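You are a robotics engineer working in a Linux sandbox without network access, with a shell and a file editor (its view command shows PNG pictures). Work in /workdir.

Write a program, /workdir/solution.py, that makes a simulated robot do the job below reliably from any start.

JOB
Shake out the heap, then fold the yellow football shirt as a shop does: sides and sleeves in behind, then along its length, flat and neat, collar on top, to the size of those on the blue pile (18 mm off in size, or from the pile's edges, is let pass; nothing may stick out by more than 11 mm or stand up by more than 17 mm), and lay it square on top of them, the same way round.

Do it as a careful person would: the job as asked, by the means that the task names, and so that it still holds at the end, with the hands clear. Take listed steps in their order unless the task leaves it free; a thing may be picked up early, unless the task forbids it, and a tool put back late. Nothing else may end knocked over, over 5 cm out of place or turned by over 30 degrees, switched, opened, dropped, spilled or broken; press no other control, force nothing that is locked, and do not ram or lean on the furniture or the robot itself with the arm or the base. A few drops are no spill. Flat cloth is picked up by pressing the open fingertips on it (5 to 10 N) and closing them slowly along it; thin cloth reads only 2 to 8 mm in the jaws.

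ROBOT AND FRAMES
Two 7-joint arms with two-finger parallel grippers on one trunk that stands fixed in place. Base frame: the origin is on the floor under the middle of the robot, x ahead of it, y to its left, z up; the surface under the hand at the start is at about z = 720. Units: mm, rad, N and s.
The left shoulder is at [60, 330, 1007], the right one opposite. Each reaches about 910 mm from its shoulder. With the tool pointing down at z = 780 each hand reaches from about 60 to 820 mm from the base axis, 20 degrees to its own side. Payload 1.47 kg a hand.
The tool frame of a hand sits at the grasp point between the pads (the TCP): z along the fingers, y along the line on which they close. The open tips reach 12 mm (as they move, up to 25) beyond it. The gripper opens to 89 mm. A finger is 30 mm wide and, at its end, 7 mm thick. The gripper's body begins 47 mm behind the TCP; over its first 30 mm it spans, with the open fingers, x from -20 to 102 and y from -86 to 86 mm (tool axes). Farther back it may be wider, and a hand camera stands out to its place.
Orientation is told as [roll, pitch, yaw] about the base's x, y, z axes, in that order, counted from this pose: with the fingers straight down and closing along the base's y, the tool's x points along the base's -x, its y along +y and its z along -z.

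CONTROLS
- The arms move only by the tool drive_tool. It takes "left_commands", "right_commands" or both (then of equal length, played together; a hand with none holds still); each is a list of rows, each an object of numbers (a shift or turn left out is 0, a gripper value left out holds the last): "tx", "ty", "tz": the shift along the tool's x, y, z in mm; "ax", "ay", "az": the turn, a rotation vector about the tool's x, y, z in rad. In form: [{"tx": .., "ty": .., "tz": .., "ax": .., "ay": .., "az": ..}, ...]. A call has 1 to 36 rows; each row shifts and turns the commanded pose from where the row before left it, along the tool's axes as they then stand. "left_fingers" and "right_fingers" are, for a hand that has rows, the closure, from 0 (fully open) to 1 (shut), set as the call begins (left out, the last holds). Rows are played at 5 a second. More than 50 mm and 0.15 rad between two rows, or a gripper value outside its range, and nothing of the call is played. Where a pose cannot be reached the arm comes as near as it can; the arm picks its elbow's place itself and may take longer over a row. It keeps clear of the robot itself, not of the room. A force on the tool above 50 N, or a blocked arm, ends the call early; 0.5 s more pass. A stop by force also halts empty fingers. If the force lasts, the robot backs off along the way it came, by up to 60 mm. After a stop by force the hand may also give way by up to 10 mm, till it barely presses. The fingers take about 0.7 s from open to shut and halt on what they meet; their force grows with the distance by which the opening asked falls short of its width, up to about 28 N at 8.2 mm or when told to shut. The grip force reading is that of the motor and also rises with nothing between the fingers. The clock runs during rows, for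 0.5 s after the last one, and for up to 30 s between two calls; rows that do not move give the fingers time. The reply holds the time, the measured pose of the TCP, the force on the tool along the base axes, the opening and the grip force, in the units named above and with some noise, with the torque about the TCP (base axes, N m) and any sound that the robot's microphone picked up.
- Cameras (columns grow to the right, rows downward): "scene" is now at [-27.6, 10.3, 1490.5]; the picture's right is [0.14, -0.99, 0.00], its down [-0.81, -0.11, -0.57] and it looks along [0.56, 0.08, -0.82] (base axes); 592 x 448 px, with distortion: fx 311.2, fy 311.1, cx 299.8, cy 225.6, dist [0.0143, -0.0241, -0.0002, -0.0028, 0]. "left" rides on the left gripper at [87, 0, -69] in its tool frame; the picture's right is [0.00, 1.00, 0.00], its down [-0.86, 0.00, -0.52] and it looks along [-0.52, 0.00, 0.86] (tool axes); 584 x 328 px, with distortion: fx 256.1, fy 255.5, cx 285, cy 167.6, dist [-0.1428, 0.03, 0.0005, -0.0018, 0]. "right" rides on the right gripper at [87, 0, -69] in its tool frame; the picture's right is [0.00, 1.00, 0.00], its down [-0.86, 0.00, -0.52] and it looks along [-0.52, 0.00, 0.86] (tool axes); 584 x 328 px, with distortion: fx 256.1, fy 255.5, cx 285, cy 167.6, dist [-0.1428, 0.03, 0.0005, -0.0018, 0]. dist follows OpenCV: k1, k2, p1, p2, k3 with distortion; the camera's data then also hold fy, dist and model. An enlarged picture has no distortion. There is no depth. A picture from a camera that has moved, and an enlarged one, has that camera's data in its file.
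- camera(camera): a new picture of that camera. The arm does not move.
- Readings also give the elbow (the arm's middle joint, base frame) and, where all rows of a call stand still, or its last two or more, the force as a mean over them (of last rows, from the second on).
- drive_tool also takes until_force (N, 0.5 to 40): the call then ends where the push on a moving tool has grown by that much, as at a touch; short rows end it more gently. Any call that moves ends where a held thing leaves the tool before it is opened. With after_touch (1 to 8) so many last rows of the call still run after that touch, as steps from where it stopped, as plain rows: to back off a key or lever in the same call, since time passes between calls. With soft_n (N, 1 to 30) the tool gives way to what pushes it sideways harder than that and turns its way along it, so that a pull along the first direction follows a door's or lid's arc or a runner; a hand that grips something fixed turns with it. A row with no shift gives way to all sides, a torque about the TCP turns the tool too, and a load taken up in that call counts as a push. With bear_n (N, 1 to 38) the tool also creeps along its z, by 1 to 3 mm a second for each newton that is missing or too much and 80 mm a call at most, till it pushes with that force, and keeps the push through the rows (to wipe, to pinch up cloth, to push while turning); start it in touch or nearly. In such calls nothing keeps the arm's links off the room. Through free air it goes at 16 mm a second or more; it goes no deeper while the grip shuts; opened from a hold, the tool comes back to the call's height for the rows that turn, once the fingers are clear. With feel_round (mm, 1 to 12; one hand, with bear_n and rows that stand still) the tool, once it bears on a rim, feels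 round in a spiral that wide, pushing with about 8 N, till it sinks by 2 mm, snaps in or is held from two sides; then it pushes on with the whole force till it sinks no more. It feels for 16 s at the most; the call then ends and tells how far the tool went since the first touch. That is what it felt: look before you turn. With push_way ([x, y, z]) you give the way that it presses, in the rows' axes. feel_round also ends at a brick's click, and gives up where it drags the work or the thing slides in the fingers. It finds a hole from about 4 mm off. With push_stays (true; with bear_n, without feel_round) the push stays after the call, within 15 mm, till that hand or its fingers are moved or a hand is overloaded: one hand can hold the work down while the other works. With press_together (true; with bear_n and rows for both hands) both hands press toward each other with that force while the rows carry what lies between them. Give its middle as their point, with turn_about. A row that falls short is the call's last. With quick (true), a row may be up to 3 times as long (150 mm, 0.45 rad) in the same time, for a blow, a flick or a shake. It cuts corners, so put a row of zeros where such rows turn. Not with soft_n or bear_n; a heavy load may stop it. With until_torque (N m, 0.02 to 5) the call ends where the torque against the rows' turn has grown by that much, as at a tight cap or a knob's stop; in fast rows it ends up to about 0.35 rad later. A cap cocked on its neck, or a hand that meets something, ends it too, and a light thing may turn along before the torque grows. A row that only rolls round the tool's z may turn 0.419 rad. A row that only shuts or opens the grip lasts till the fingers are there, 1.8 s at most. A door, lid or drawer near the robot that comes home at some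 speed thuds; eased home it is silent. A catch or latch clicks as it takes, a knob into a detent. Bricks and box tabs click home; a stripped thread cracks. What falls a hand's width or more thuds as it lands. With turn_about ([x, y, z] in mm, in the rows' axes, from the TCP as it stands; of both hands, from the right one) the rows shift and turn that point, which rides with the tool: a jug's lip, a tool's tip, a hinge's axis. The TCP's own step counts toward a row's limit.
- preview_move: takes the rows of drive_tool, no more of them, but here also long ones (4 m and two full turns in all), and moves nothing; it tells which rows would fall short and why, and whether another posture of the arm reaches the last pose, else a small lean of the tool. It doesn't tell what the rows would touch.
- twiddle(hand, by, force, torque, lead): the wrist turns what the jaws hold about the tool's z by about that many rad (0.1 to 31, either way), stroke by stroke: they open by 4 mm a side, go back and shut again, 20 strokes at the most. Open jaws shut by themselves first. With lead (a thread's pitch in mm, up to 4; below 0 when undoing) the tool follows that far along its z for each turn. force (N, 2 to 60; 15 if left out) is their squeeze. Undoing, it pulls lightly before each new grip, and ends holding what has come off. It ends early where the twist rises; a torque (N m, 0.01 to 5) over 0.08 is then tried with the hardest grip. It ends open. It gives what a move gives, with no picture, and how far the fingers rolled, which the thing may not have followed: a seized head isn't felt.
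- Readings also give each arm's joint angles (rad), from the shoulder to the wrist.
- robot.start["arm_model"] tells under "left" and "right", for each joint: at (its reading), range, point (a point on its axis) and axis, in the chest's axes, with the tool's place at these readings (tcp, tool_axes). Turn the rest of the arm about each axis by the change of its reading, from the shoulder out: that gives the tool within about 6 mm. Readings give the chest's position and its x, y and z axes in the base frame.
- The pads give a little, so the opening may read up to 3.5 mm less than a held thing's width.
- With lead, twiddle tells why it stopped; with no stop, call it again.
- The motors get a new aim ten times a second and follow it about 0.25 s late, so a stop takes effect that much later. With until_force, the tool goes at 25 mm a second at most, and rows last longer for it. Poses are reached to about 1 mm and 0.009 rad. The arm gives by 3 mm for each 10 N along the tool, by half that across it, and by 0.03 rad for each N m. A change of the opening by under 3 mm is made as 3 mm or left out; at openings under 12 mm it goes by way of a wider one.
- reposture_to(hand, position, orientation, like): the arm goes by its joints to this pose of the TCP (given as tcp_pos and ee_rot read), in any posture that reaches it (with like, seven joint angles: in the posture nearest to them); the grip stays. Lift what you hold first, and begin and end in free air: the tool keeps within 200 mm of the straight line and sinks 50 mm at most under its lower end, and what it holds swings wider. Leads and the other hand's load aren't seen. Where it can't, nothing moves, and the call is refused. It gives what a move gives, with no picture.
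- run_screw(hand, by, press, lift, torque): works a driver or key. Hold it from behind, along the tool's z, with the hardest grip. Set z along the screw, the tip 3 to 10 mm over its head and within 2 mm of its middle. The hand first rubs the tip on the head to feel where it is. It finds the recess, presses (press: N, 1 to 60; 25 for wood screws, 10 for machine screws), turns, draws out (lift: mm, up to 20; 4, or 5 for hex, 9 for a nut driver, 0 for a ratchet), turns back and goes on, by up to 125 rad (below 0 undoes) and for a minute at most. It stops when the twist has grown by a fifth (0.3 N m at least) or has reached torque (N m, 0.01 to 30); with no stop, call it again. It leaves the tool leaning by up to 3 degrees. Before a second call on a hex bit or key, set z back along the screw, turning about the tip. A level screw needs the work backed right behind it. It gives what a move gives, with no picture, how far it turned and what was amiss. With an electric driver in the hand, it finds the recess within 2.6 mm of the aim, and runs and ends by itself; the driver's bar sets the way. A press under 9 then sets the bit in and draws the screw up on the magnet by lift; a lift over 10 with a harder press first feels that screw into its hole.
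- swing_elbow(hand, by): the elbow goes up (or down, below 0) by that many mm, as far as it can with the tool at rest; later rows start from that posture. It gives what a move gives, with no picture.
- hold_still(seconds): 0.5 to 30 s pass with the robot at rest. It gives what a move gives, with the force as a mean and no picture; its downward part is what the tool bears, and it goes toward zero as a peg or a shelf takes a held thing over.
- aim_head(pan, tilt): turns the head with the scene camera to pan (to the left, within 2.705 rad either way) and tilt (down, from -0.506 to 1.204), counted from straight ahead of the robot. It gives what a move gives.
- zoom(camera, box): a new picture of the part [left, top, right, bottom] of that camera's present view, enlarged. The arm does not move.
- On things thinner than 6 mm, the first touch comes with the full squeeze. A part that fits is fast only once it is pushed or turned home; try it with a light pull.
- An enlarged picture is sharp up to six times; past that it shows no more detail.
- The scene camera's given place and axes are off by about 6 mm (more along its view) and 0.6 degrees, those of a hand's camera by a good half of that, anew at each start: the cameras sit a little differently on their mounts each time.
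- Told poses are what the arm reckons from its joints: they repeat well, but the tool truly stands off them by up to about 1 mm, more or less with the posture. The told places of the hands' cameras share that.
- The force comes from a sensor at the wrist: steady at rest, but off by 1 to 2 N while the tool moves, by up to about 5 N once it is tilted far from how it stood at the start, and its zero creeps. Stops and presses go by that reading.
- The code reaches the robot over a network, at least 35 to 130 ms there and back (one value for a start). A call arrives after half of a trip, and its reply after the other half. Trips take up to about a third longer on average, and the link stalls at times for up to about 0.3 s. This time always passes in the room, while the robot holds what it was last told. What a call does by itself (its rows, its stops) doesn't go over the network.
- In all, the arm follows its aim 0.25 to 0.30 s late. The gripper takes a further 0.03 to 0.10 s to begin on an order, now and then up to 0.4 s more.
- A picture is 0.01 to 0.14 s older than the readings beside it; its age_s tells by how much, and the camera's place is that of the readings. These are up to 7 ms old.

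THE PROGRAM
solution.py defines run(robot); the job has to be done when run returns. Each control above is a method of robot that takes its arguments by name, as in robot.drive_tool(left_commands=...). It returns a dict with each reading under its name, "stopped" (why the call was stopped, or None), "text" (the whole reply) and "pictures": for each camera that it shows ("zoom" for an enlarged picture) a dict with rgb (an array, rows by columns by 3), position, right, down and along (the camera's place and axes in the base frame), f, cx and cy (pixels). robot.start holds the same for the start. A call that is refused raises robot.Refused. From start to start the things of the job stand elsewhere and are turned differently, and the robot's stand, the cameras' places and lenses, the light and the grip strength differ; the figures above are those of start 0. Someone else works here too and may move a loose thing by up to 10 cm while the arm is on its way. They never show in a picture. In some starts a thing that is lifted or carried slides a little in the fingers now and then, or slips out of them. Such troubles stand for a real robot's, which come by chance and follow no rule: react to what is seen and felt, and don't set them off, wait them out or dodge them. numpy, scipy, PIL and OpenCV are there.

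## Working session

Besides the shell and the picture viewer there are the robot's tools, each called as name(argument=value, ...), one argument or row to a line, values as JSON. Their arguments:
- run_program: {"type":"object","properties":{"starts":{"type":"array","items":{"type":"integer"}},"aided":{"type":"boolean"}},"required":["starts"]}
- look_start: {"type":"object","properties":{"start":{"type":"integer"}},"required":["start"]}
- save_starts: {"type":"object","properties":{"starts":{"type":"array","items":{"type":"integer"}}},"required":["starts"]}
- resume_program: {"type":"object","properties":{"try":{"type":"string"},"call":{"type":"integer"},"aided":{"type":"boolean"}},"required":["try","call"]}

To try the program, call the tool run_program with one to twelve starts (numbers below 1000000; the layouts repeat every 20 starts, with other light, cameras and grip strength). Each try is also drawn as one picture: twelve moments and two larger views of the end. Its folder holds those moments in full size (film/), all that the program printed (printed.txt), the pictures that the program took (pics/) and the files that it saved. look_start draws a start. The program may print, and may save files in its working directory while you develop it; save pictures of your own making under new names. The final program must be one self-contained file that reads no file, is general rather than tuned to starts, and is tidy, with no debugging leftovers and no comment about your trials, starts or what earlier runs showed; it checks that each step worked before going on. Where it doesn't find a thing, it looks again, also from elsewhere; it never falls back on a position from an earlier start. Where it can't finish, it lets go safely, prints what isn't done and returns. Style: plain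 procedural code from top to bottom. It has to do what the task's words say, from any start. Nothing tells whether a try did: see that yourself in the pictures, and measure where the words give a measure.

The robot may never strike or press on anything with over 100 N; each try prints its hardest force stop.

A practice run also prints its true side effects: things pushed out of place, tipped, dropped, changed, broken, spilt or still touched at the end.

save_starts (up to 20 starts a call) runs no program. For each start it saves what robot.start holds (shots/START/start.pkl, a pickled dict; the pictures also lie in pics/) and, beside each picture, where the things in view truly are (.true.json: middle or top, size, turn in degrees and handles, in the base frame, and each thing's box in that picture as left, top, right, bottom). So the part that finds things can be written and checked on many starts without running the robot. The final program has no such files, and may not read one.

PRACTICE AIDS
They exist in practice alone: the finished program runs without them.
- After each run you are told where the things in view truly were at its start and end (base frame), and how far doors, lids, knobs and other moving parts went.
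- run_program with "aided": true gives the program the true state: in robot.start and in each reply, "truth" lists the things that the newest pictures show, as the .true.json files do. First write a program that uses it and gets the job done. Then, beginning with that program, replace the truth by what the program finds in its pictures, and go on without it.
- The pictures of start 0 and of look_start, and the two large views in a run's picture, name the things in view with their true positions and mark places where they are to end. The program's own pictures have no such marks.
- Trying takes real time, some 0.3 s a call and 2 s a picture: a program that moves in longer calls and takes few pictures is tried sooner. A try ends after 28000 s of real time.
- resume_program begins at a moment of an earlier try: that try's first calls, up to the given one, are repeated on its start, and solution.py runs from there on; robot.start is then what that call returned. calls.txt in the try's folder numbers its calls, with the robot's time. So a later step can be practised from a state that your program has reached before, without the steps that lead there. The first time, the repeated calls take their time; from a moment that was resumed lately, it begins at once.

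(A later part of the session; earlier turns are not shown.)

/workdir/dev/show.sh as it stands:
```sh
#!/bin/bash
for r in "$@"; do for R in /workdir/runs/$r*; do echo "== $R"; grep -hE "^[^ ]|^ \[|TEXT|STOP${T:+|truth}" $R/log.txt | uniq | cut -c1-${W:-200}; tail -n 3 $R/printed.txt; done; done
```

View /tmp/s.png

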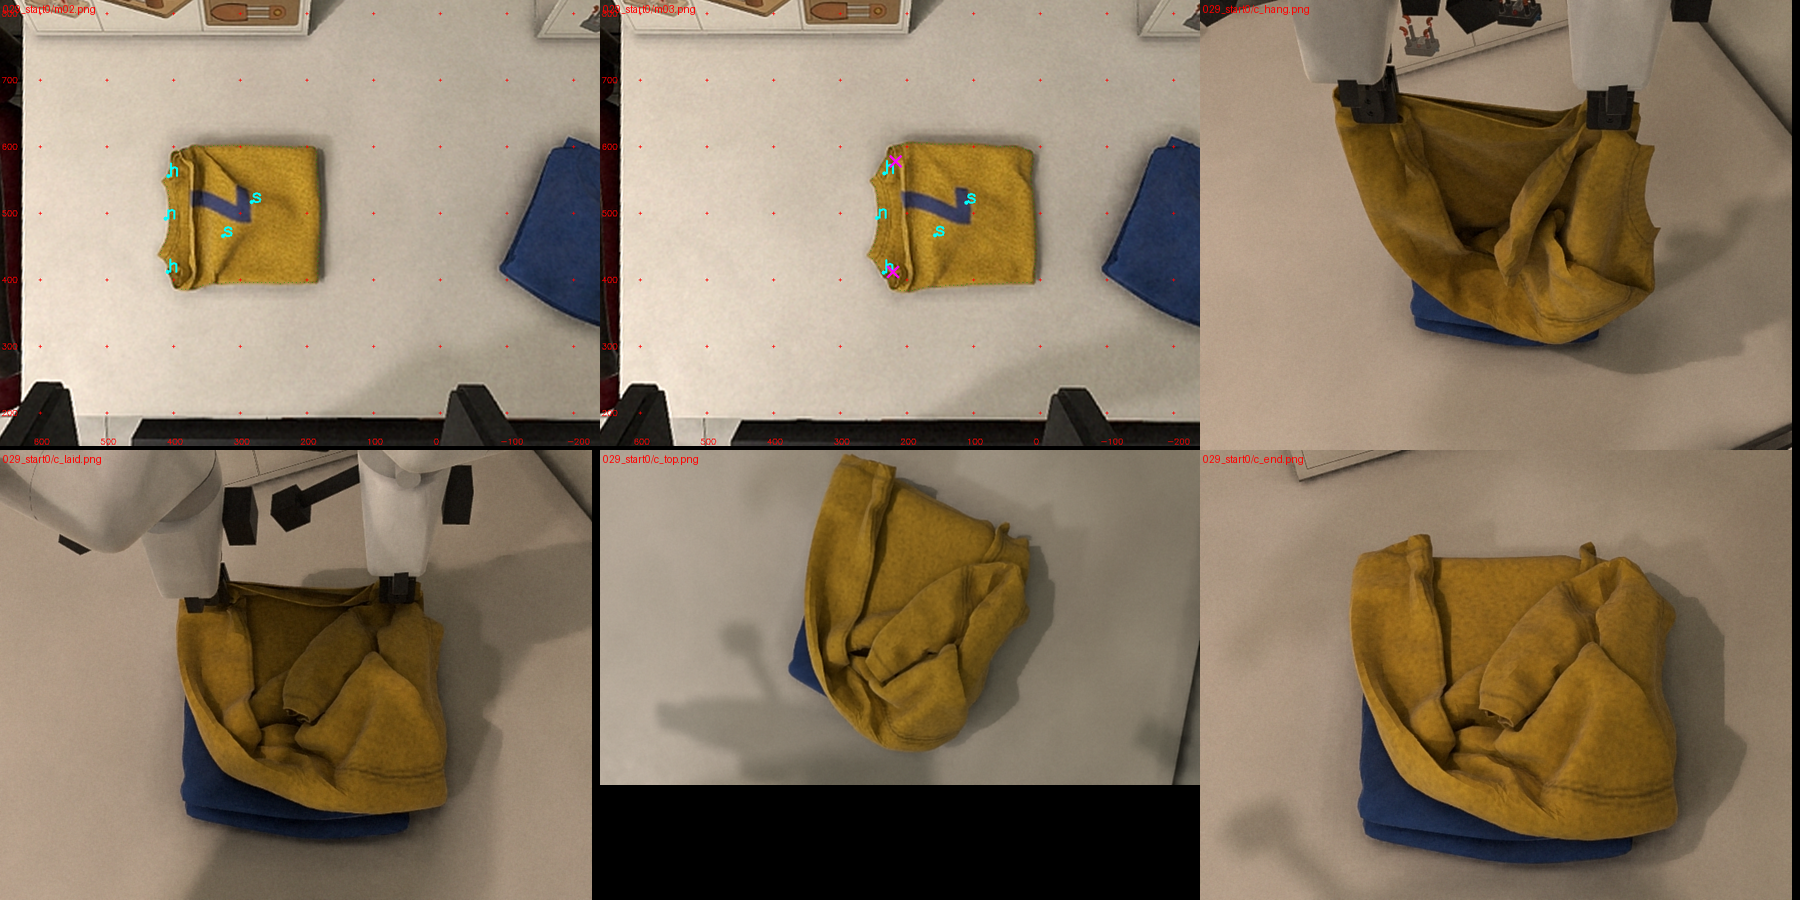

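```bash
cd /workdir/runs; T=1 ../dev/show.sh 025 | uniq; T=1 ../dev/show.sh 026_start14 | uniq | tail -22; grep -A2 "drive_tool" 026_start14/log.txt | tail -48 | cut -c1-110; python3 - <<'E'
from PIL import Image
W=Image.new('RGB',(1920,1300))
for i,(f,b) in enumerate((('023_start0/m02_near.png',(180,160,760,480)),('026_start14/m08.png',(180,180,760,500)))):
    W.paste(Image.open(f).crop(b).resize((960,530),Image.LANCZOS),(960*i,0))
for i,f in enumerate(('025_start0/c_hang.png','026_start14/c_hang.png')):
    im=Image.open(f); print(im.size); W.paste(im.resize((960,727),Image.LANCZOS),(960*i,540))
W.save('/tmp/s.png')
E
```

```text
== /workdir/runs/025_start0
        truth [[532.0, 424.0, 731.0], [421.0, 430.0, 734.0], [516.0, 291.0, 751.0], [464.0, 329.0, 733.0]] neck [490.0, 415.0, 722.0] open 0.27 top 766.0
saved 1 half
strip 209.90875790517708 237.08163489412198 [-0.01  1.  ] (492.9186096191406, 309.5115051269531)
open {'left': 5.2, 'right': 4.1}
        truth [[557.0, 332.0, 800.0], [412.0, 359.0, 804.0], [509.0, 341.0, 934.0], [462.0, 310.0, 885.0]] neck [491.0, 297.0, 796.0] open 0.08 top 1042.0
        truth [[557.0, 330.0, 800.0], [414.0, 360.0, 804.0], [509.0, 341.0, 933.0], [462.0, 310.0, 885.0]] neck [491.0, 295.0, 796.0] open 0.08 top 1042.0
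        truth [[626.0, -213.0, 801.0], [524.0, -332.0, 798.0], [585.0, -249.0, 909.0], [600.0, -301.0, 887.0]] neck [625.0, -271.0, 803.0] open 0.1 top 1045.0
        truth [[625.0, -212.0, 801.0], [524.0, -331.0, 798.0], [585.0, -249.0, 909.0], [600.0, -301.0, 887.0]] neck [624.0, -271.0, 803.0] open 0.1 top 1045.0
        truth [[584.0, -197.0, 774.0], [494.0, -337.0, 774.0], [493.0, -220.0, 766.0], [487.0, -253.0, 784.0]] neck [570.0, -265.0, 763.0] open 0.3 top 799.0
        truth [[586.0, -197.0, 773.0], [499.0, -338.0, 772.0], [494.0, -220.0, 766.0], [489.0, -254.0, 785.0]] neck [572.0, -265.0, 763.0] open 0.3 top 798.0
look 6 call 77 t 138.8
flat (([496.48, -39.67]), ([0.01, 1.  ])) [331.08 335.08 339.02 337.08 335.08 333.08 329.08 327.08 323.02] ((-9.050), (470.430)) 155072.0
lies -230.959 220.096 ((-9.050), (470.430)) 155072.0
fold 1 tip ((219.384), (384.680)) edge 158.397 line 103 98.949
        truth [[574.0, -20.0, 727.0], [346.0, -43.0, 722.0], [279.0, 267.0, 721.0], [493.0, 337.0, 737.0]] neck [464.0, 421.0, 724.0] open 0.71 top 757.0
look 7 call 87 t 155.4
far [135.51 136.71 123.22 122.15] ((12.489), (471.561))
fold -1 tip ((-208.422), (308.989)) edge -139.427 line -69.891 -92.319
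        truth [[568.0, -26.0, 727.0], [444.0, -48.0, 731.0], [437.0, 244.0, 748.0], [492.0, 336.0, 737.0]] neck [465.0, 421.0, 724.0] open 0.55 top 764.0
look 8 call 97 t 178.6
strip [[ -98.06 -100.94 -103.83 -104.72 -103.6  -106.49 -103.38 -110.26 -117.19 -118.08 -112.93]
 [ 100.98  102.18  103.3   104.41  103.52  100.64   99.75   94.86   93.98   95.09   94.2 ]] ((-16.270), (476.302))
        truth [[565.0, 388.0, 742.0], [432.0, 411.0, 739.0], [444.0, 247.0, 739.0], [492.0, 329.0, 736.0]] neck [465.0, 414.0, 724.0] open 0.27 top 767.0
look 9 call 107 t 199.4
packet ((([497., 300.]), ([0., 1.])), (215.0), (237.000))
        truth [[565.0, 388.0, 742.0], [432.0, 411.0, 739.0], [444.0, 247.0, 739.0], [492.0, 329.0, 736.0]] neck [465.0, 414.0, 724.0] open 0.27 top 767.0
pile (([ 488.43, -266.35]), ([0.91, 0.41]))
        truth [[565.0, 388.0, 742.0], [432.0, 411.0, 739.0], [444.0, 247.0, 739.0], [492.0, 329.0, 736.0]] neck [465.0, 414.0, 724.0] open 0.27 top 767.0
pile (([ 487.4, -283.8]), ([0.89, 0.45]))
        truth [[527.0, -141.0, 817.0], [606.0, -325.0, 814.0], [622.0, -282.0, 931.0], [568.0, -190.0, 840.0]] neck [627.0, -241.0, 776.0] open 0.11 top 1042.0
        truth [[527.0, -141.0, 817.0], [606.0, -325.0, 814.0], [622.0, -282.0, 931.0], [568.0, -190.0, 840.0]] neck [627.0, -242.0, 776.0] open 0.11 top 1042.0
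        truth [[498.0, -147.0, 754.0], [581.0, -348.0, 767.0], [506.0, -341.0, 769.0], [522.0, -217.0, 775.0]] neck [620.0, -257.0, 745.0] open 0.35 top 800.0
  #113 t=207.2 r=1320 drive_tool {'left_commands': 1, 'right_commands': 1} 
        l [585.2, 189.7, 752.5] [0.002, -0.003, 3.14] F [-0.4, -0.2, 1.7] o 30.8 q [0.389, 0.567, -0.134, 1.93
        r [409.5, 193.1, 755.7] [-0.003, 0.009, -3.14] F [0.0, 0.7, 6.1] o 31.3 q [0.86, 0.801, 0.155, 1.515, 
  #114 t=208.3 r=1330 drive_tool {'left_commands': 3, 'right_commands': 3, 'bear_n': 6} 
        l [585.5, 189.6, 751.8] [0.0, -0.002, 3.14] F [-1.5, 0.5, 5.7] o 31.3 q [0.389, 0.571, -0.136, 1.932, 
        r [408.9, 192.1, 755.2] [-0.003, 0.009, -3.14] F [0.1, 0.3, 6.6] o 31.3 q [0.86, 0.799, 0.157, 1.518, 
  #115 t=209.7 r=1345 drive_tool {'left_fingers': 1.0, 'right_fingers': 1.0, 'left_commands': 2, 'right_comman
        l [585.4, 189.4, 752.0] [0.0, 0.0, 3.14] F [-0.1, -0.2, 5.7] o 2.4 q [0.391, 0.567, -0.136, 1.936, 0.1
        r [409.0, 191.6, 755.7] [0.004, 0.002, -3.14] F [0.5, -0.5, 6.1] o 4.1 q [0.859, 0.805, 0.157, 1.506, 
  #116 t=213.7 r=1380 drive_tool {'left_commands': 13, 'right_commands': 13} 
        l [585.0, 313.1, 1051.7] [-0.002, -0.002, 3.141] F [-0.5, 0.1, -0.6] o 2.4 q [0.246, 0.166, -0.236, 1.
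        r [402.1, 302.0, 1047.6] [-0.33, 0.178, 3.112] F [0.5, -0.1, -0.8] o 3.6 q [0.956, 0.604, 0.192, 1.11,
  #117 t=220.3 r=1433 drive_tool {'left_commands': 26, 'right_commands': 26} 
        l [554.4, -141.8, 1050.8] [0.082, -0.241, -1.117] F [-0.1, 0.0, -0.5] o 2.0 q [0.901, 0.564, -0.222, 1
        r [638.3, -308.5, 1050.8] [-0.003, 0.0, -1.108] F [0.0, 0.4, -0.5] o 3.2 q [-0.021, 0.367, 0.079, 1.32
--
  #121 t=226.0 r=1481 drive_tool {'left_commands': 16, 'right_commands': 16} 
        l [350.3, -250.6, 797.8] [0.0, 0.0, -1.108] F [0.3, -0.1, 1.0] o 2.0 q [1.239, 0.808, -0.187, 1.37, 0.
        r [430.2, -414.1, 798.6] [0.002, -0.002, -1.107] F [1.2, 0.9, 4.4] o 3.2 q [-0.183, 0.026, -0.04, 2.57
  #122 t=228.0 r=1505 drive_tool {'left_fingers': 0.6, 'right_fingers': 0.6, 'left_commands': 1, 'right_comman
        l [350.4, -250.6, 797.5] [0.0, 0.0, -1.108] F [-0.3, 0.1, 0.0] o 35.2 q [1.239, 0.808, -0.187, 1.37, 0
        r [430.4, -413.9, 799.6] [0.004, -0.002, -1.108] F [-0.6, -0.5, 1.0] o 35.2 q [-0.183, 0.023, -0.04, 2
  #123 t=229.8 r=1515 drive_tool {'left_commands': 2, 'right_commands': 2} 
        l [350.3, -251.5, 886.5] [0.0, 0.0, -1.108] F [-0.2, 0.0, -0.1] o 35.2 q [1.243, 0.709, -0.202, 1.278,
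        r [429.3, -413.4, 887.0] [-0.005, -0.004, -1.108] F [0.2, 0.1, -0.1] o 35.2 q [-0.178, -0.192, -0.042,
  #124 t=232.6 r=1517 drive_tool {'left_commands': 7, 'quick': True} 
        l [399.5, 251.1, 1022.6] [-0.003, -0.005, -3.138] F [-0.2, 0.1, -0.2] o 35.2 q [0.944, -0.539, -0.578,
  #125 t=234.8 r=1520 drive_tool {'right_fingers': 0.0, 'right_commands': 8, 'quick': True} 
        r [403.6, -285.1, 1110.2] [0.003, 0.3, -3.138] F [-0.3, -0.3, 0.3] o 88.7 q [-0.435, -0.763, 0.387, 2.
  #126 t=235.6 r=1521 drive_tool {'right_commands': 1} 
        r [403.6, -285.0, 1110.3] [0.003, 0.3, -3.138] F [-0.7, -0.1, 0.5] o 88.7 q [-0.433, -0.763, 0.387, 2.
  #127 camera {'camera': 'right'}
--
  #130 t=236.6 r=1524 drive_tool {'right_commands': 1, 'quick': True} 
        r [404.0, -215.1, 1110.0] [0.007, 0.3, -3.138] F [-0.5, 0.1, 0.3] o 88.7 q [-0.424, -0.766, 0.539, 2.2
  #131 t=237.4 r=1525 drive_tool {'right_commands': 1} 
        r [404.1, -215.3, 1110.1] [0.004, 0.3, -3.138] F [-0.7, 0.0, 0.4] o 88.7 q [-0.422, -0.764, 0.538, 2.2
  #132 camera {'camera': 'right'}
--
  #134 t=238.6 r=1527 drive_tool {'right_commands': 2, 'quick': True} 
        r [404.3, -355.8, 1110.8] [0.0, 0.302, -3.136] F [-0.5, 0.0, 0.8] o 88.7 q [-0.49, -0.726, 0.262, 2.31
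  #135 t=239.4 r=1528 drive_tool {'right_commands': 1} 
        r [404.2, -355.3, 1110.6] [0.004, 0.3, -3.138] F [-0.4, 0.4, 0.2] o 88.7 q [-0.492, -0.726, 0.267, 2.3
  #136 camera {'camera': 'right'}
--
  #138 t=241.6 r=1531 drive_tool {'right_commands': 7, 'quick': True} 
        r [249.4, -251.6, 1171.9] [0.004, -0.007, -1.566] F [0.1, 0.0, 0.0] o 88.7 q [0.082, -0.831, 0.141, 2.
  #139 t=242.7 r=1532 aim_head {'pan': -0.4, 'tilt': 0.9} 
(592, 450)
(592, 450)
```

View /tmp/s.png

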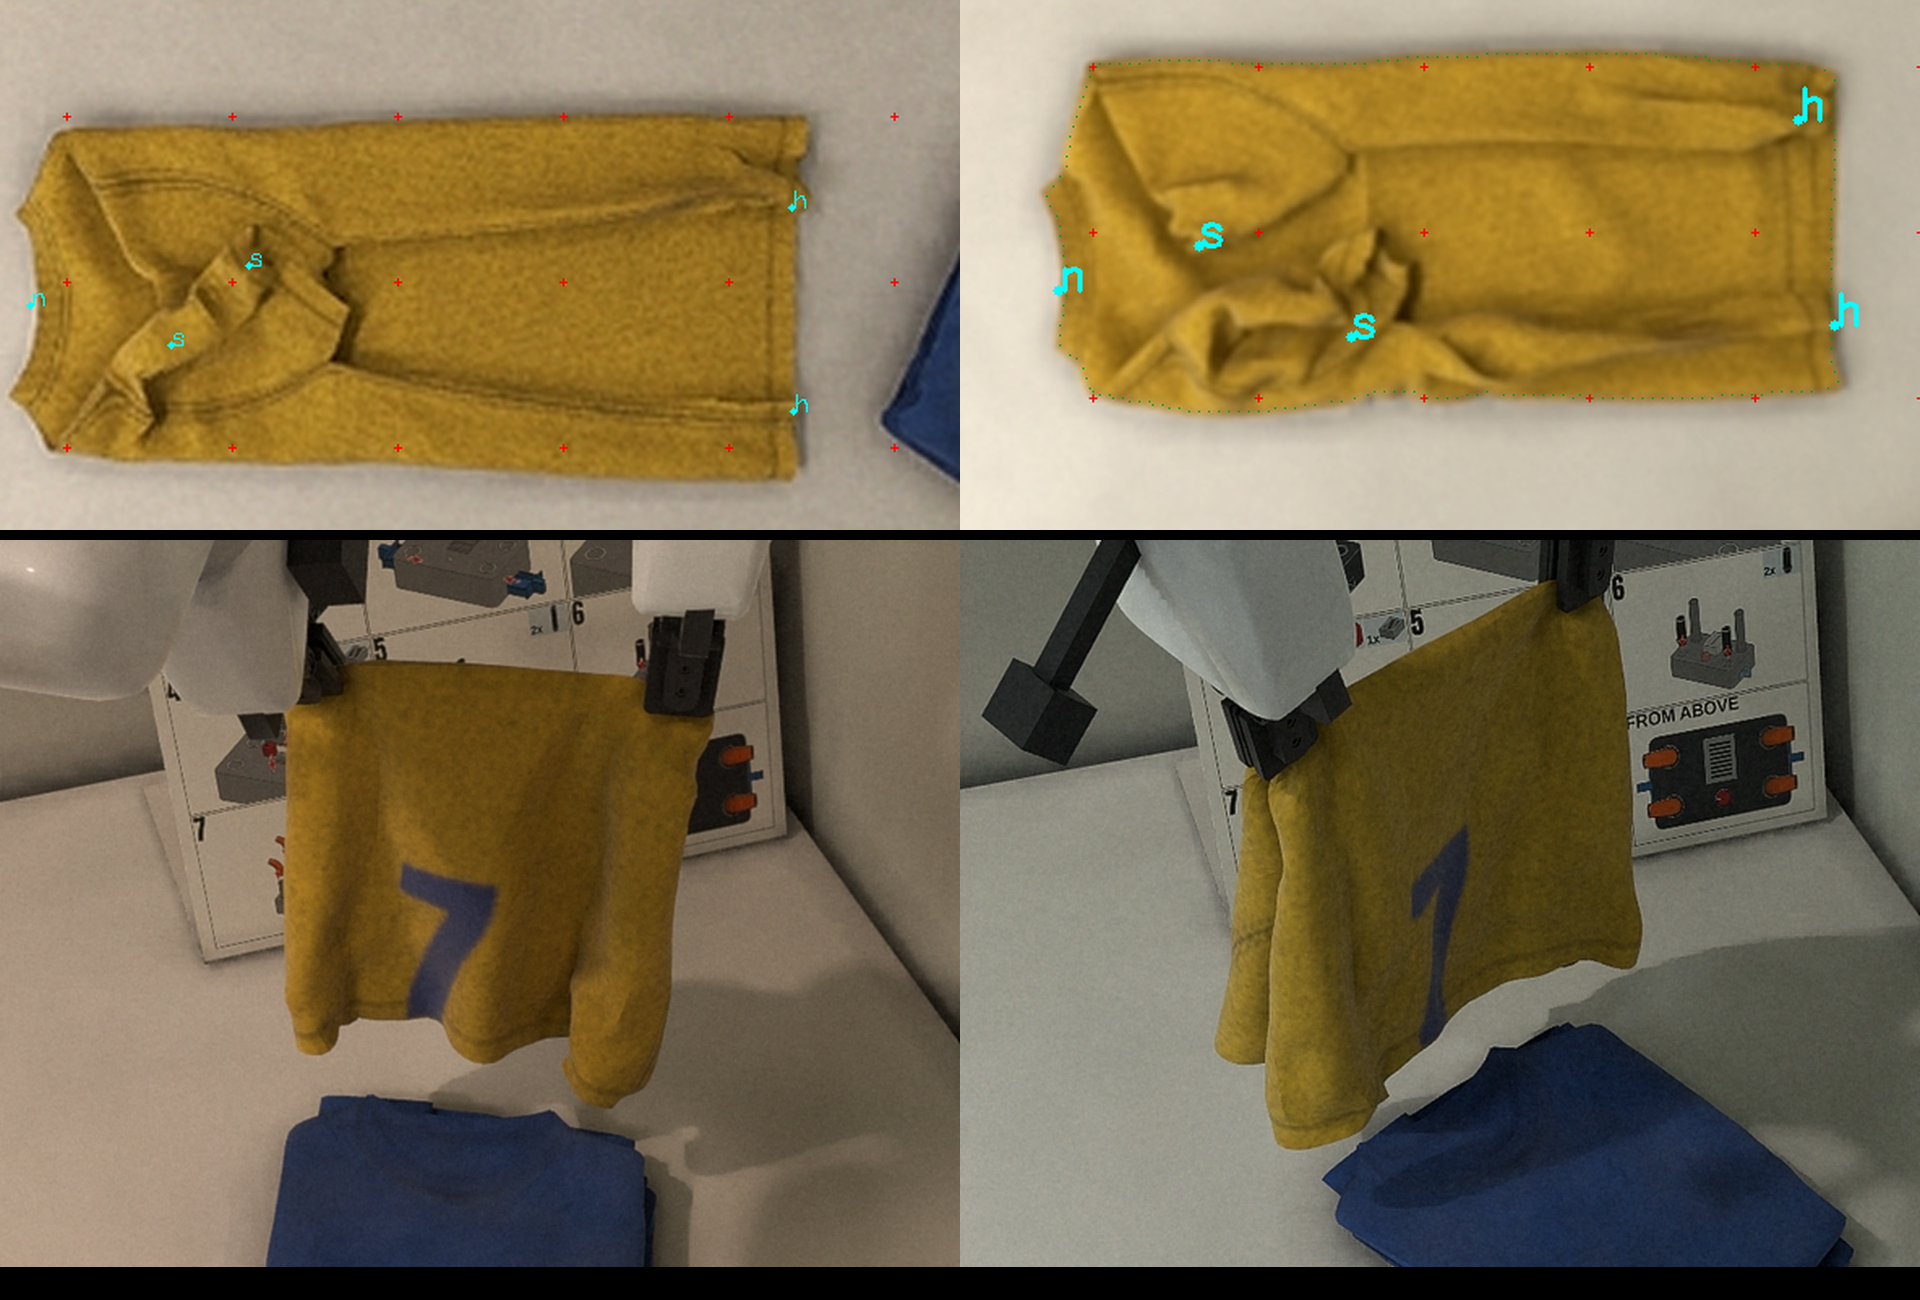

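```bash
cd /workdir/runs; ls 010_start0/pics 015_start0/pics 010_start0/film | tr '\n' ' '; grep -h truth 010_start0/log.txt 015_start0/log.txt | cut -c1-200; python3 - <<'E'
from PIL import Image
import glob
W=Image.new('RGB',(1800,1400))
fs=[sorted(glob.glob(f'{r}_start0/pics/*scene.png'))[-1] for r in ('010','015')]
print(fs)
for i,f in enumerate(fs):
    W.paste(Image.open(f).resize((900,681),Image.LANCZOS),(900*i,0))
W.paste(Image.open('029_start0/m02.png').crop((200,190,520,470)).resize((800,700),Image.LANCZOS),(0,690))
W.paste(Image.open('029_start0/m03.png').crop((370,190,690,470)).resize((800,700),Image.LANCZOS),(900,690))
W.save('/tmp/s.png')
E
```

```text
010_start0/film: 00_141s.png 01_150s.png 02_150s.png 03_159s.png 04_168s.png 05_168s.png 06_179s.png 07_179s.png 08_180s.png 09_190s.png 10_190s.png 11_195s.png  010_start0/pics: 127_scene.json 127_scene.png 134_zoom.json 134_zoom.png  015_start0/pics: 085_scene.json 085_scene.png 092_zoom.json 092_zoom.png         truth [[682.0, 146.0, 1256.0], [351.0, 157.0, 1243.0], [350.0, 140.0, 866.0], [713.0, 185.0, 870.0]] neck [509.0, 150.0, 788.0] open 0.11 top 1262.0
        truth [[673.0, -38.0, 728.0], [341.0, -38.0, 725.0], [344.0, 313.0, 726.0], [727.0, 341.0, 737.0]] neck [492.0, 425.0, 722.0] open 0.9 top 753.0
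        truth [[328.0, 446.0, 1236.0], [647.0, 438.0, 1258.0], [708.0, 396.0, 883.0], [322.0, 451.0, 876.0]] neck [526.0, 429.0, 800.0] open 0.12 top 1267.0
        truth [[318.0, -47.0, 722.0], [651.0, -50.0, 731.0], [697.0, 261.0, 721.0], [304.0, 292.0, 721.0]] neck [519.0, 413.0, 722.0] open 0.91 top 753.0
['010_start0/pics/127_scene.png', '015_start0/pics/085_scene.png']
```

View /tmp/s.png

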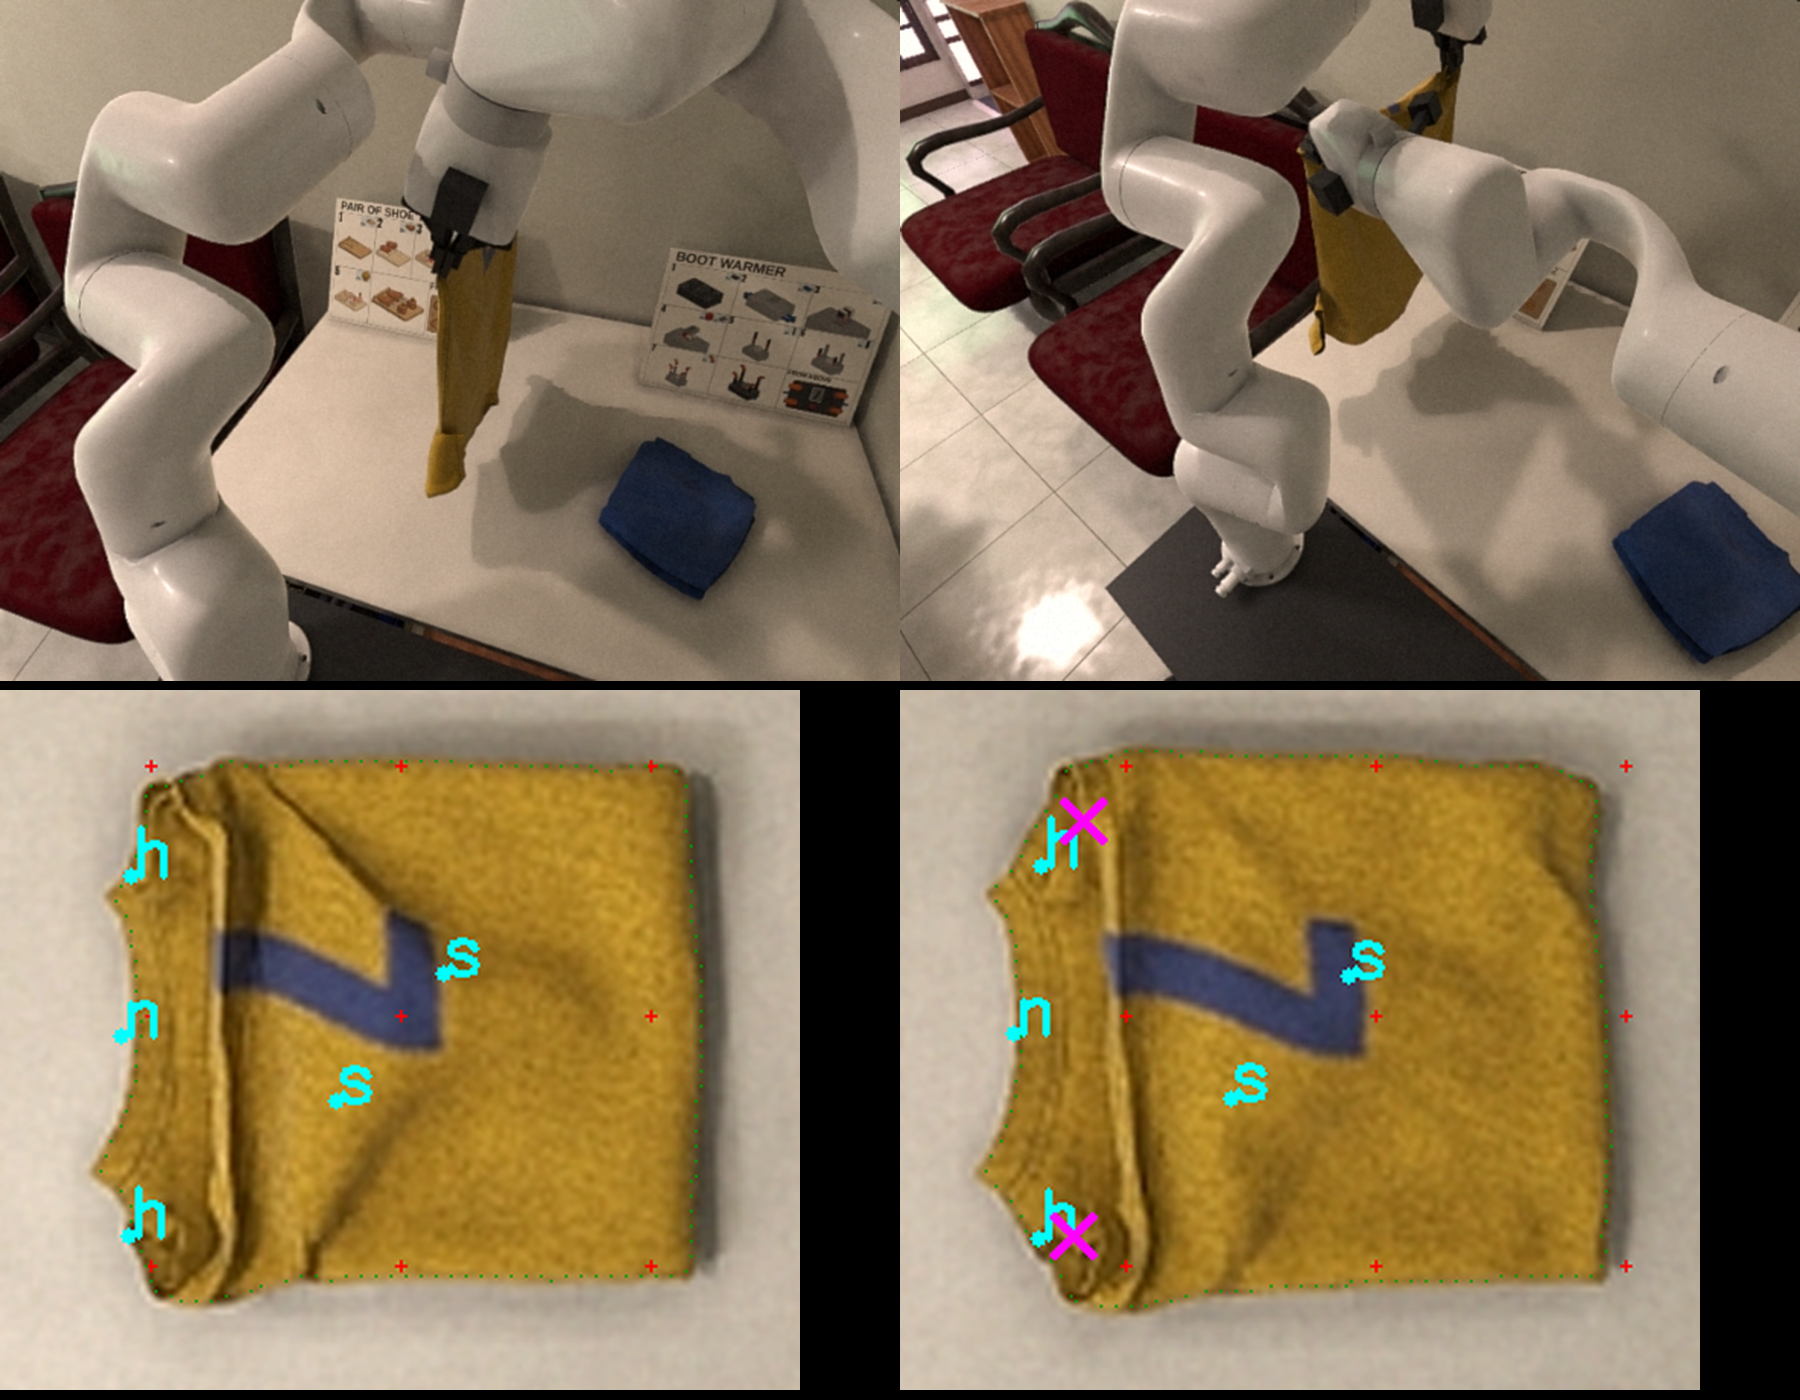

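```bash
cd /workdir/runs; awk '/^def run/{f=1} f' 018_start0/solution.py | awk '/^import time/{exit} {print}' | tail -n +27 | cut -c1-200 | head -20; grep -v truth 018_start0/log.txt | cut -c1-260 | head -30; grep -h -E "STOP|TEXT" 017_start0/log.txt 007_start0/log.txt 013_start0/log.txt| cut -c1-300; grep -B1 "^look" 026_start0/log.txt | cut -c1-200 | head -16;  grep "^look" 026_start{4,17}/log.txt
```

```text
    else:
        w=486
        yl,yr=S['yaw']['left'],S['yaw']['right']
        def P(y,z,a=-np.pi/2,x=505):
            e=np.array([-np.sin(a),np.cos(a),0])*w/2
            return {h:at_tip(h,np.array([x,y,z])+SIDE[h]*e,(yl if h=='left' else yr)+a) for h in HANDS}
        move(P(100,1200,-0.8),P(0,1150),step=60)
        move(P(0,1080),P(250,840),P(300,800),P(290,770),P(255,728),step=35)
    release(HANDS)
    move({'right':([330,tcp('right')[1]-150,950],)})
    look('b')
  #1 t=100.4 r=172 drive_tool {'left_commands': 10, 'right_commands': 10, 'quick': True} 
        l [731.9, 8.9, 1169.9] [-0.618, 0.47, 1.691] F [0.7, 0.2, 0.1] o 2.8 q [0.269, 0.449, 0.248, 1.218, -0.164, 0.731, -0.77] e [223.1, 272.2, 1248.9]
        r [263.0, -0.6, 1176.0] [0.007, -0.001, 3.14] F [1.1, 0.1, -0.6] o 4.1 q [0.178, -0.319, 0.651, 1.679, 0.19, 1.723, 0.836] e [3.1, -307.9, 1298.1]
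  #2 t=104.4 r=203 drive_tool {'left_commands': 17, 'right_commands': 17} 
        l [746.5, 290.5, 832.5] [-0.022, 0.007, 1.839] F [-0.9, 0.0, -0.2] o 2.8 q [-0.239, 0.967, 0.534, 1.082, -0.471, 1.18, -1.035] e [326.1, 367.0, 1136.0]
        r [262.1, 275.3, 843.2] [0.007, 0.0, -3.14] F [0.8, 0.2, -0.5] o 4.1 q [0.761, 0.836, 0.719, 1.375, -0.567, 1.147, 1.55] e [213.0, -137.0, 1174.2]
        TEXT ['left hand out of reach, approached as far as the arm can: row 14 (row 14: the arm would meet the other arm; short by 11.0 mm and 0.0 rad)', 'right hand out of reach, approached as far as the arm can: row 14 (row 14: the arm would meet the other 
  #3 t=105.7 r=212 drive_tool {'left_commands': 1, 'left_fingers': 0.7, 'right_commands': 1, 'right_fingers': 0.7} 
        l [747.0, 290.9, 832.4] [-0.021, 0.007, 1.84] F [0.0, -0.2, -0.2] o 26.7 q [-0.237, 0.97, 0.534, 1.077, -0.471, 1.182, -1.038] e [325.8, 367.0, 1135.1]
        r [262.5, 275.1, 843.6] [0.005, 0.0, -3.141] F [-0.1, 0.0, -0.4] o 26.0 q [0.761, 0.834, 0.719, 1.377, -0.567, 1.145, 1.552] e [213.0, -137.2, 1175.1]
  #4 t=107.3 r=216 drive_tool {'left_commands': 3, 'right_commands': 3} 
        l [745.5, 291.0, 857.6] [-0.021, 0.007, 1.84] F [0.2, 0.2, -0.2] o 26.7 q [-0.236, 0.939, 0.539, 1.058, -0.456, 1.23, -1.047] e [322.1, 365.0, 1144.0]
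        r [262.7, 275.4, 845.1] [0.005, 0.0, -3.141] F [0.0, 0.1, -0.5] o 26.0 q [0.759, 0.833, 0.719, 1.375, -0.565, 1.148, 1.55] e [212.3, -136.9, 1175.0]
        TEXT ['right hand out of reach, approached as far as the arm can: row 1 (row 1: the arm would meet the other arm; short by 26.0 mm and 0.0 rad)']
  #5 t=109.3 r=219 drive_tool {'right_commands': 5} 
        r [329.7, 124.6, 949.1] [-0.003, -0.002, 3.138] F [-0.1, -0.1, -0.5] o 26.0 q [0.215, 0.323, 0.92, 1.829, -0.279, 1.127, 1.234] e [170.9, -262.9, 1274.8]
  #6 t=112.2 r=222 drive_tool {'left_commands': 7, 'right_commands': 7, 'quick': True} 
        l [469.9, 273.3, 1330.0] [0.002, 0.351, -3.14] F [0.6, 0.3, 0.1] o 26.7 q [-0.525, -0.236, 0.51, 1.269, 0.12, 1.726, 0.033] e [52.0, 295.9, 1302.8]
        r [380.4, -230.6, 1078.3] [0.005, 0.004, -1.571] F [-0.3, -0.1, -0.3] o 26.0 q [0.065, -0.499, 0.178, 2.183, 0.087, 1.445, -1.36] e [-35.0, -326.9, 1289.0]
  #7 t=114.6 r=224 drive_tool {'left_commands': 1, 'left_fingers': 0.0} 
        l [469.4, 271.7, 1330.2] [0.002, 0.351, -3.14] F [0.7, 0.4, 0.0] o 88.8 q [-0.524, -0.239, 0.51, 1.271, 0.12, 1.726, 0.037] e [51.1, 295.0, 1303.0]
  #8 zoom {'camera': 'left', 'box': [120, 10, 470, 260]}
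saved 1 b
        TEXT ['right hand out of reach, approached as far as the arm can: row 2 (row 2: the arm would meet the other arm; short by 59.0 mm and 0.157 rad)']
        TEXT ['right hand out of reach, approached as far as the arm can: row 9 (row 9: the arm would meet the other arm; short by 69.0 mm and 0.192 rad)']
        TEXT ['right hand out of reach, approached as far as the arm can: row 1 (row 1: the arm would meet the other arm; short by 40.0 mm and 0.052 rad)']
        TEXT ['right hand out of reach, approached as far as the arm can: row 13 (row 13: the arm would meet the other arm; short by 21.0 mm and 0.035 rad)']
        TEXT ['right hand out of reach, approached as far as the arm can: row 3 (row 3: the arm would meet the other arm; short by 20.0 mm and 0.035 rad)']
        truth [[532.0, 45.0, 722.0], [456.0, 27.0, 721.0], [434.0, 148.0, 721.0], [512.0, -23.0, 723.0]] neck [360.0, 103.0, 721.0] open 0.17 top 848.0
look 1 call 3 t 4.1
--
        truth [[405.0, 338.0, 735.0], [484.0, 198.0, 722.0], [434.0, 159.0, 723.0], [430.0, 526.0, 750.0]] neck [448.0, 402.0, 722.0] open 0.29 top 774.0
look 2 call 15 t 26.2
--
        truth [[460.0, 148.0, 721.0], [462.0, 291.0, 722.0], [449.0, 572.0, 726.0], [414.0, 100.0, 725.0]] neck [382.0, 367.0, 722.0] open 0.38 top 781.0
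look 3 call 27 t 50.4
--
        truth [[528.0, 214.0, 744.0], [480.0, 97.0, 722.0], [380.0, 84.0, 727.0], [433.0, 566.0, 733.0]] neck [421.0, 340.0, 722.0] open 0.36 top 777.0
look 4 call 39 t 74.8
--
        truth [[350.0, 437.0, 722.0], [351.0, 89.0, 731.0], [654.0, 1.0, 736.0], [650.0, 518.0, 737.0]] neck [579.0, 259.0, 726.0] open 0.71 top 746.0
look 5 call 56 t 103.9
--
        truth [[428.0, 49.0, 722.0], [541.0, 299.0, 721.0], [443.0, 583.0, 742.0], [418.0, 188.0, 721.0]] neck [452.0, 340.0, 734.0] open 0.33 top 769.0
026_start4/log.txt:look 1 call 3 t 4.0
026_start4/log.txt:look 2 call 15 t 27.2
026_start4/log.txt:look 3 call 27 t 49.8
026_start4/log.txt:look 4 call 47 t 82.3
026_start4/log.txt:look 5 call 59 t 106.2
026_start4/log.txt:look 6 call 76 t 136.2
026_start4/log.txt:look 7 call 98 t 173.7
026_start4/log.txt:look 8 call 110 t 198.6
026_start4/log.txt:look 9 call 122 t 222.2
026_start4/log.txt:look 10 call 134 t 243.5
026_start4/log.txt:look 11 call 146 t 266.7
026_start4/log.txt:look 12 call 158 t 288.7
026_start17/log.txt:look 1 call 3 t 4.0
026_start17/log.txt:look 2 call 15 t 26.9
026_start17/log.txt:look 3 call 27 t 48.6
026_start17/log.txt:look 4 call 45 t 80.1
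026_start17/log.txt:look 5 call 66 t 116.6
026_start17/log.txt:look 6 call 78 t 138.9
026_start17/log.txt:look 7 call 95 t 168.1
026_start17/log.txt:look 8 call 107 t 192.2
026_start17/log.txt:look 9 call 124 t 219.1
026_start17/log.txt:look 10 call 136 t 243.7
026_start17/log.txt:look 11 call 153 t 270.6
026_start17/log.txt:look 12 call 165 t 293.5
```

```bash
cd /workdir/dev; cat mock.py | head -80; cat kin.py | head -60
```

```text
"""Kinematic stand-in for the robot: checks row limits and joint limits, renders a flat picture of the table."""
import sys, os, copy, pickle, importlib.util
import numpy as np, cv2
from PIL import Image
from scipy.spatial.transform import Rotation as Rot
import kin
class Refused(Exception): pass
def jac(h,q):
    m=kin.D['arm_model'][h]; R=np.eye(3); t=np.zeros(3); P=[];A=[]
    for i in range(7):
        p=np.array(m['point'][i]); a=np.array(m['axis'][i]); a=a/np.linalg.norm(a)
        P.append(R@p+t); A.append(R@a)
        Q=kin.rotm(a,q[i]-m['at'][i]); t=t+R@(p-Q@p); R=R@Q
    e=R@np.array(m['tcp'])+t
    J=np.array([np.r_[np.cross(a,e-p),200*a] for p,a in zip(P,A)]).T
    E=Rot.from_matrix(R@np.array(m['tool_axes']).T).as_matrix()
    return e+[0,0,1007],E,J,np.array(P)+[0,0,1007]
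class Robot:
    Refused=Refused
    def __init__(s,start,tex):
        s.start=pickle.load(open(f'/workdir/shots/{start}/start.pkl','rb'))
        s.q={h:np.array(s.start[h+'_joint angles']) for h in ('left','right')}
        s.cmd={h:jac(h,s.q[h])[:2] for h in s.q}; s.open={h:88.8 for h in s.q}; s.t=0; s.tex=tex; s.k=0; s.n=0
        s.head=s.start['head pan, tilt']
    def read(s,text=''):
        r={'time':s.t,'stopped':None,'text':text,'pictures':{},'head pan, tilt':s.head}
        for h in s.q:
            p,R,_,P=jac(h,s.q[h])
            r[h+'_tcp_pos']=np.round(p,1).tolist(); r[h+'_ee_rot']=np.round(Rot.from_matrix(R@kin.DOWN).as_euler('xyz'),3).tolist()
            r[h+'_ft_force']=[0,0,0.];r[h+'_mean force']=[0,0,0.]; r[h+'_opening']=s.open[h]; r[h+'_gripper_force']=0.
            r[h+'_joint angles']=np.round(s.q[h],2).tolist(); r[h+'_elbow']=np.round(P[3]).tolist()
        return r
    def solve(s,h,p,R):
        q=s.q[h].copy(); rg=np.array(kin.D['arm_model'][h]['range'])
        for it in range(25):
            e,E,J,P=jac(h,q); err=np.r_[p-e,200*Rot.from_matrix(R@E.T).as_rotvec()]
            if np.linalg.norm(err)<0.2: break
            q=np.clip(q+J.T@np.linalg.solve(J@J.T+20*np.eye(6),err),rg[:,0],rg[:,1])
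        dq=np.abs(q-s.q[h]).max(); s.q[h]=q
        msg=''
        if np.linalg.norm(err)>3: msg+=f' {h} SHORT {np.linalg.norm(err):.0f} at {np.round(p)} q {np.round(q,2)}'
        if h=='right' and P[2:,1].min()<-480: msg+=f' right arm near WALL {np.round(P[2:,1].min())}'
        if dq>0.6: msg+=f' {h} FAST joint {dq:.2f} at {np.round(p)}'
        return msg
    def drive_tool(s,quick=False,**a):
        s.n+=1; n=0; out=''
        for h in s.q:
            rows=a.get(h+'_commands')
            if not rows: continue
            n=len(rows); assert n<=36
            if h+'_fingers' in a:
                assert 0<=a[h+'_fingers']<=1
                s.open[h]=max(4.0,88.8*(1-a[h+'_fingers']))
            p,R=s.cmd[h]; first=''
            for r in rows:
                t=np.array([r.get(k,0) for k in('tx','ty','tz')]); w=np.array([r.get(k,0) for k in('ax','ay','az')])
                k=3 if quick else 1
                if np.linalg.norm(t)>50*k or np.linalg.norm(w)>0.15*k: raise Refused(f'row too long {t} {w}')
                p=p+R@t; R=R@Rot.from_rotvec(w).as_matrix()
                m=s.solve(h,p,R); first=first or m
            out+=first
            s.cmd[h]=jac(h,s.q[h])[:2] if first else (p,R)
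        s.t+=0.2*n+0.6
        if out: print('call',s.n,out)
        r=s.read()
        if 'bear_n' in a:
            for h in s.q: r[h+'_ft_force']=[0,0,a['bear_n']]
        return r
    def reposture_to(s,hand,position,orientation,like=None):
        s.n+=1; R=Rot.from_euler('xyz',orientation).as_matrix()@kin.DOWN
        q,e=kin.ik(hand,np.array(position,float),R,np.array(like if like is not None else s.q[hand]))
        if e>2: raise Refused('unreachable')
        s.q[hand]=q; s.cmd[hand]=jac(hand,q)[:2]; s.t+=2
        return s.read()
    def hold_still(s,seconds): s.n+=1; s.t+=seconds; return s.read()
    def swing_elbow(s,hand,by): s.n+=1; return s.read()
    def aim_head(s,pan,tilt): s.n+=1; s.t+=1; return s.read()
    def picture(s,camera):
        pic=dict(s.start['pictures'][camera]); H,W=pic['rgb'].shape[:2]
        if camera!='scene':
import numpy as np, pickle
from scipy.spatial.transform import Rotation as Rot
from scipy.optimize import least_squares
D=pickle.load(open('/workdir/shots/0/start.pkl','rb'))
DOWN = np.diag([-1.0, 1.0, -1.0])
def tool(yaw=0.0, pitch=0.0, roll=0.0):
    return Rot.from_euler("xyz", [roll, pitch, yaw]).as_matrix() @ DOWN
def rotm(a,t):
    K=np.array([[0,-a[2],a[1]],[a[2],0,-a[0]],[-a[1],a[0],0]])
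    return np.eye(3)+np.sin(t)*K+(1-np.cos(t))*K@K
def fk(h,q):
    m=D['arm_model'][h]; R=np.eye(3); t=np.zeros(3); pts=[]
    for i in range(7):
        p=np.array(m['point'][i]); a=np.array(m['axis'][i]); a=a/np.linalg.norm(a)
        pts.append(R@p+t)
        Q=rotm(a,q[i]-m['at'][i])
        t=t+R@(p-Q@p); R=R@Q
    off=np.array([0,0,1007.])
    return R@np.array(m['tcp'])+t+off, R@np.array(m['tool_axes']).T, np.array(pts)+off
def ik(h,p,R,q0=None,w=1.0):
    m=D['arm_model'][h]; rg=np.array(m['range'])
    if q0 is None: q0=np.array([0.7,0,0,2,0,1.2,0.])
    def f(q):
        a,A,_=fk(h,q)
        return np.r_[a-p,200*Rot.from_matrix(A.T@R).as_rotvec(),w*(q-q0)*np.array([.3,.1,1,.1,.5,.1,.05])]
    s=least_squares(f,np.clip(q0,rg[:,0]+.01,rg[:,1]-.01),bounds=(rg[:,0],rg[:,1]))
    return s.x,np.linalg.norm(s.fun[:6])
if __name__=='__main__':
    np.set_printoptions(precision=2,suppress=True)
    for h in ('left','right'):
        p,R,pts=fk(h,np.zeros(7)); print(h,p,R,pts,sep='\n')
    print(fk('left',[0.778, 0.368, -0.157, 2.201, 0.103, 0.579, -2.594]))
```

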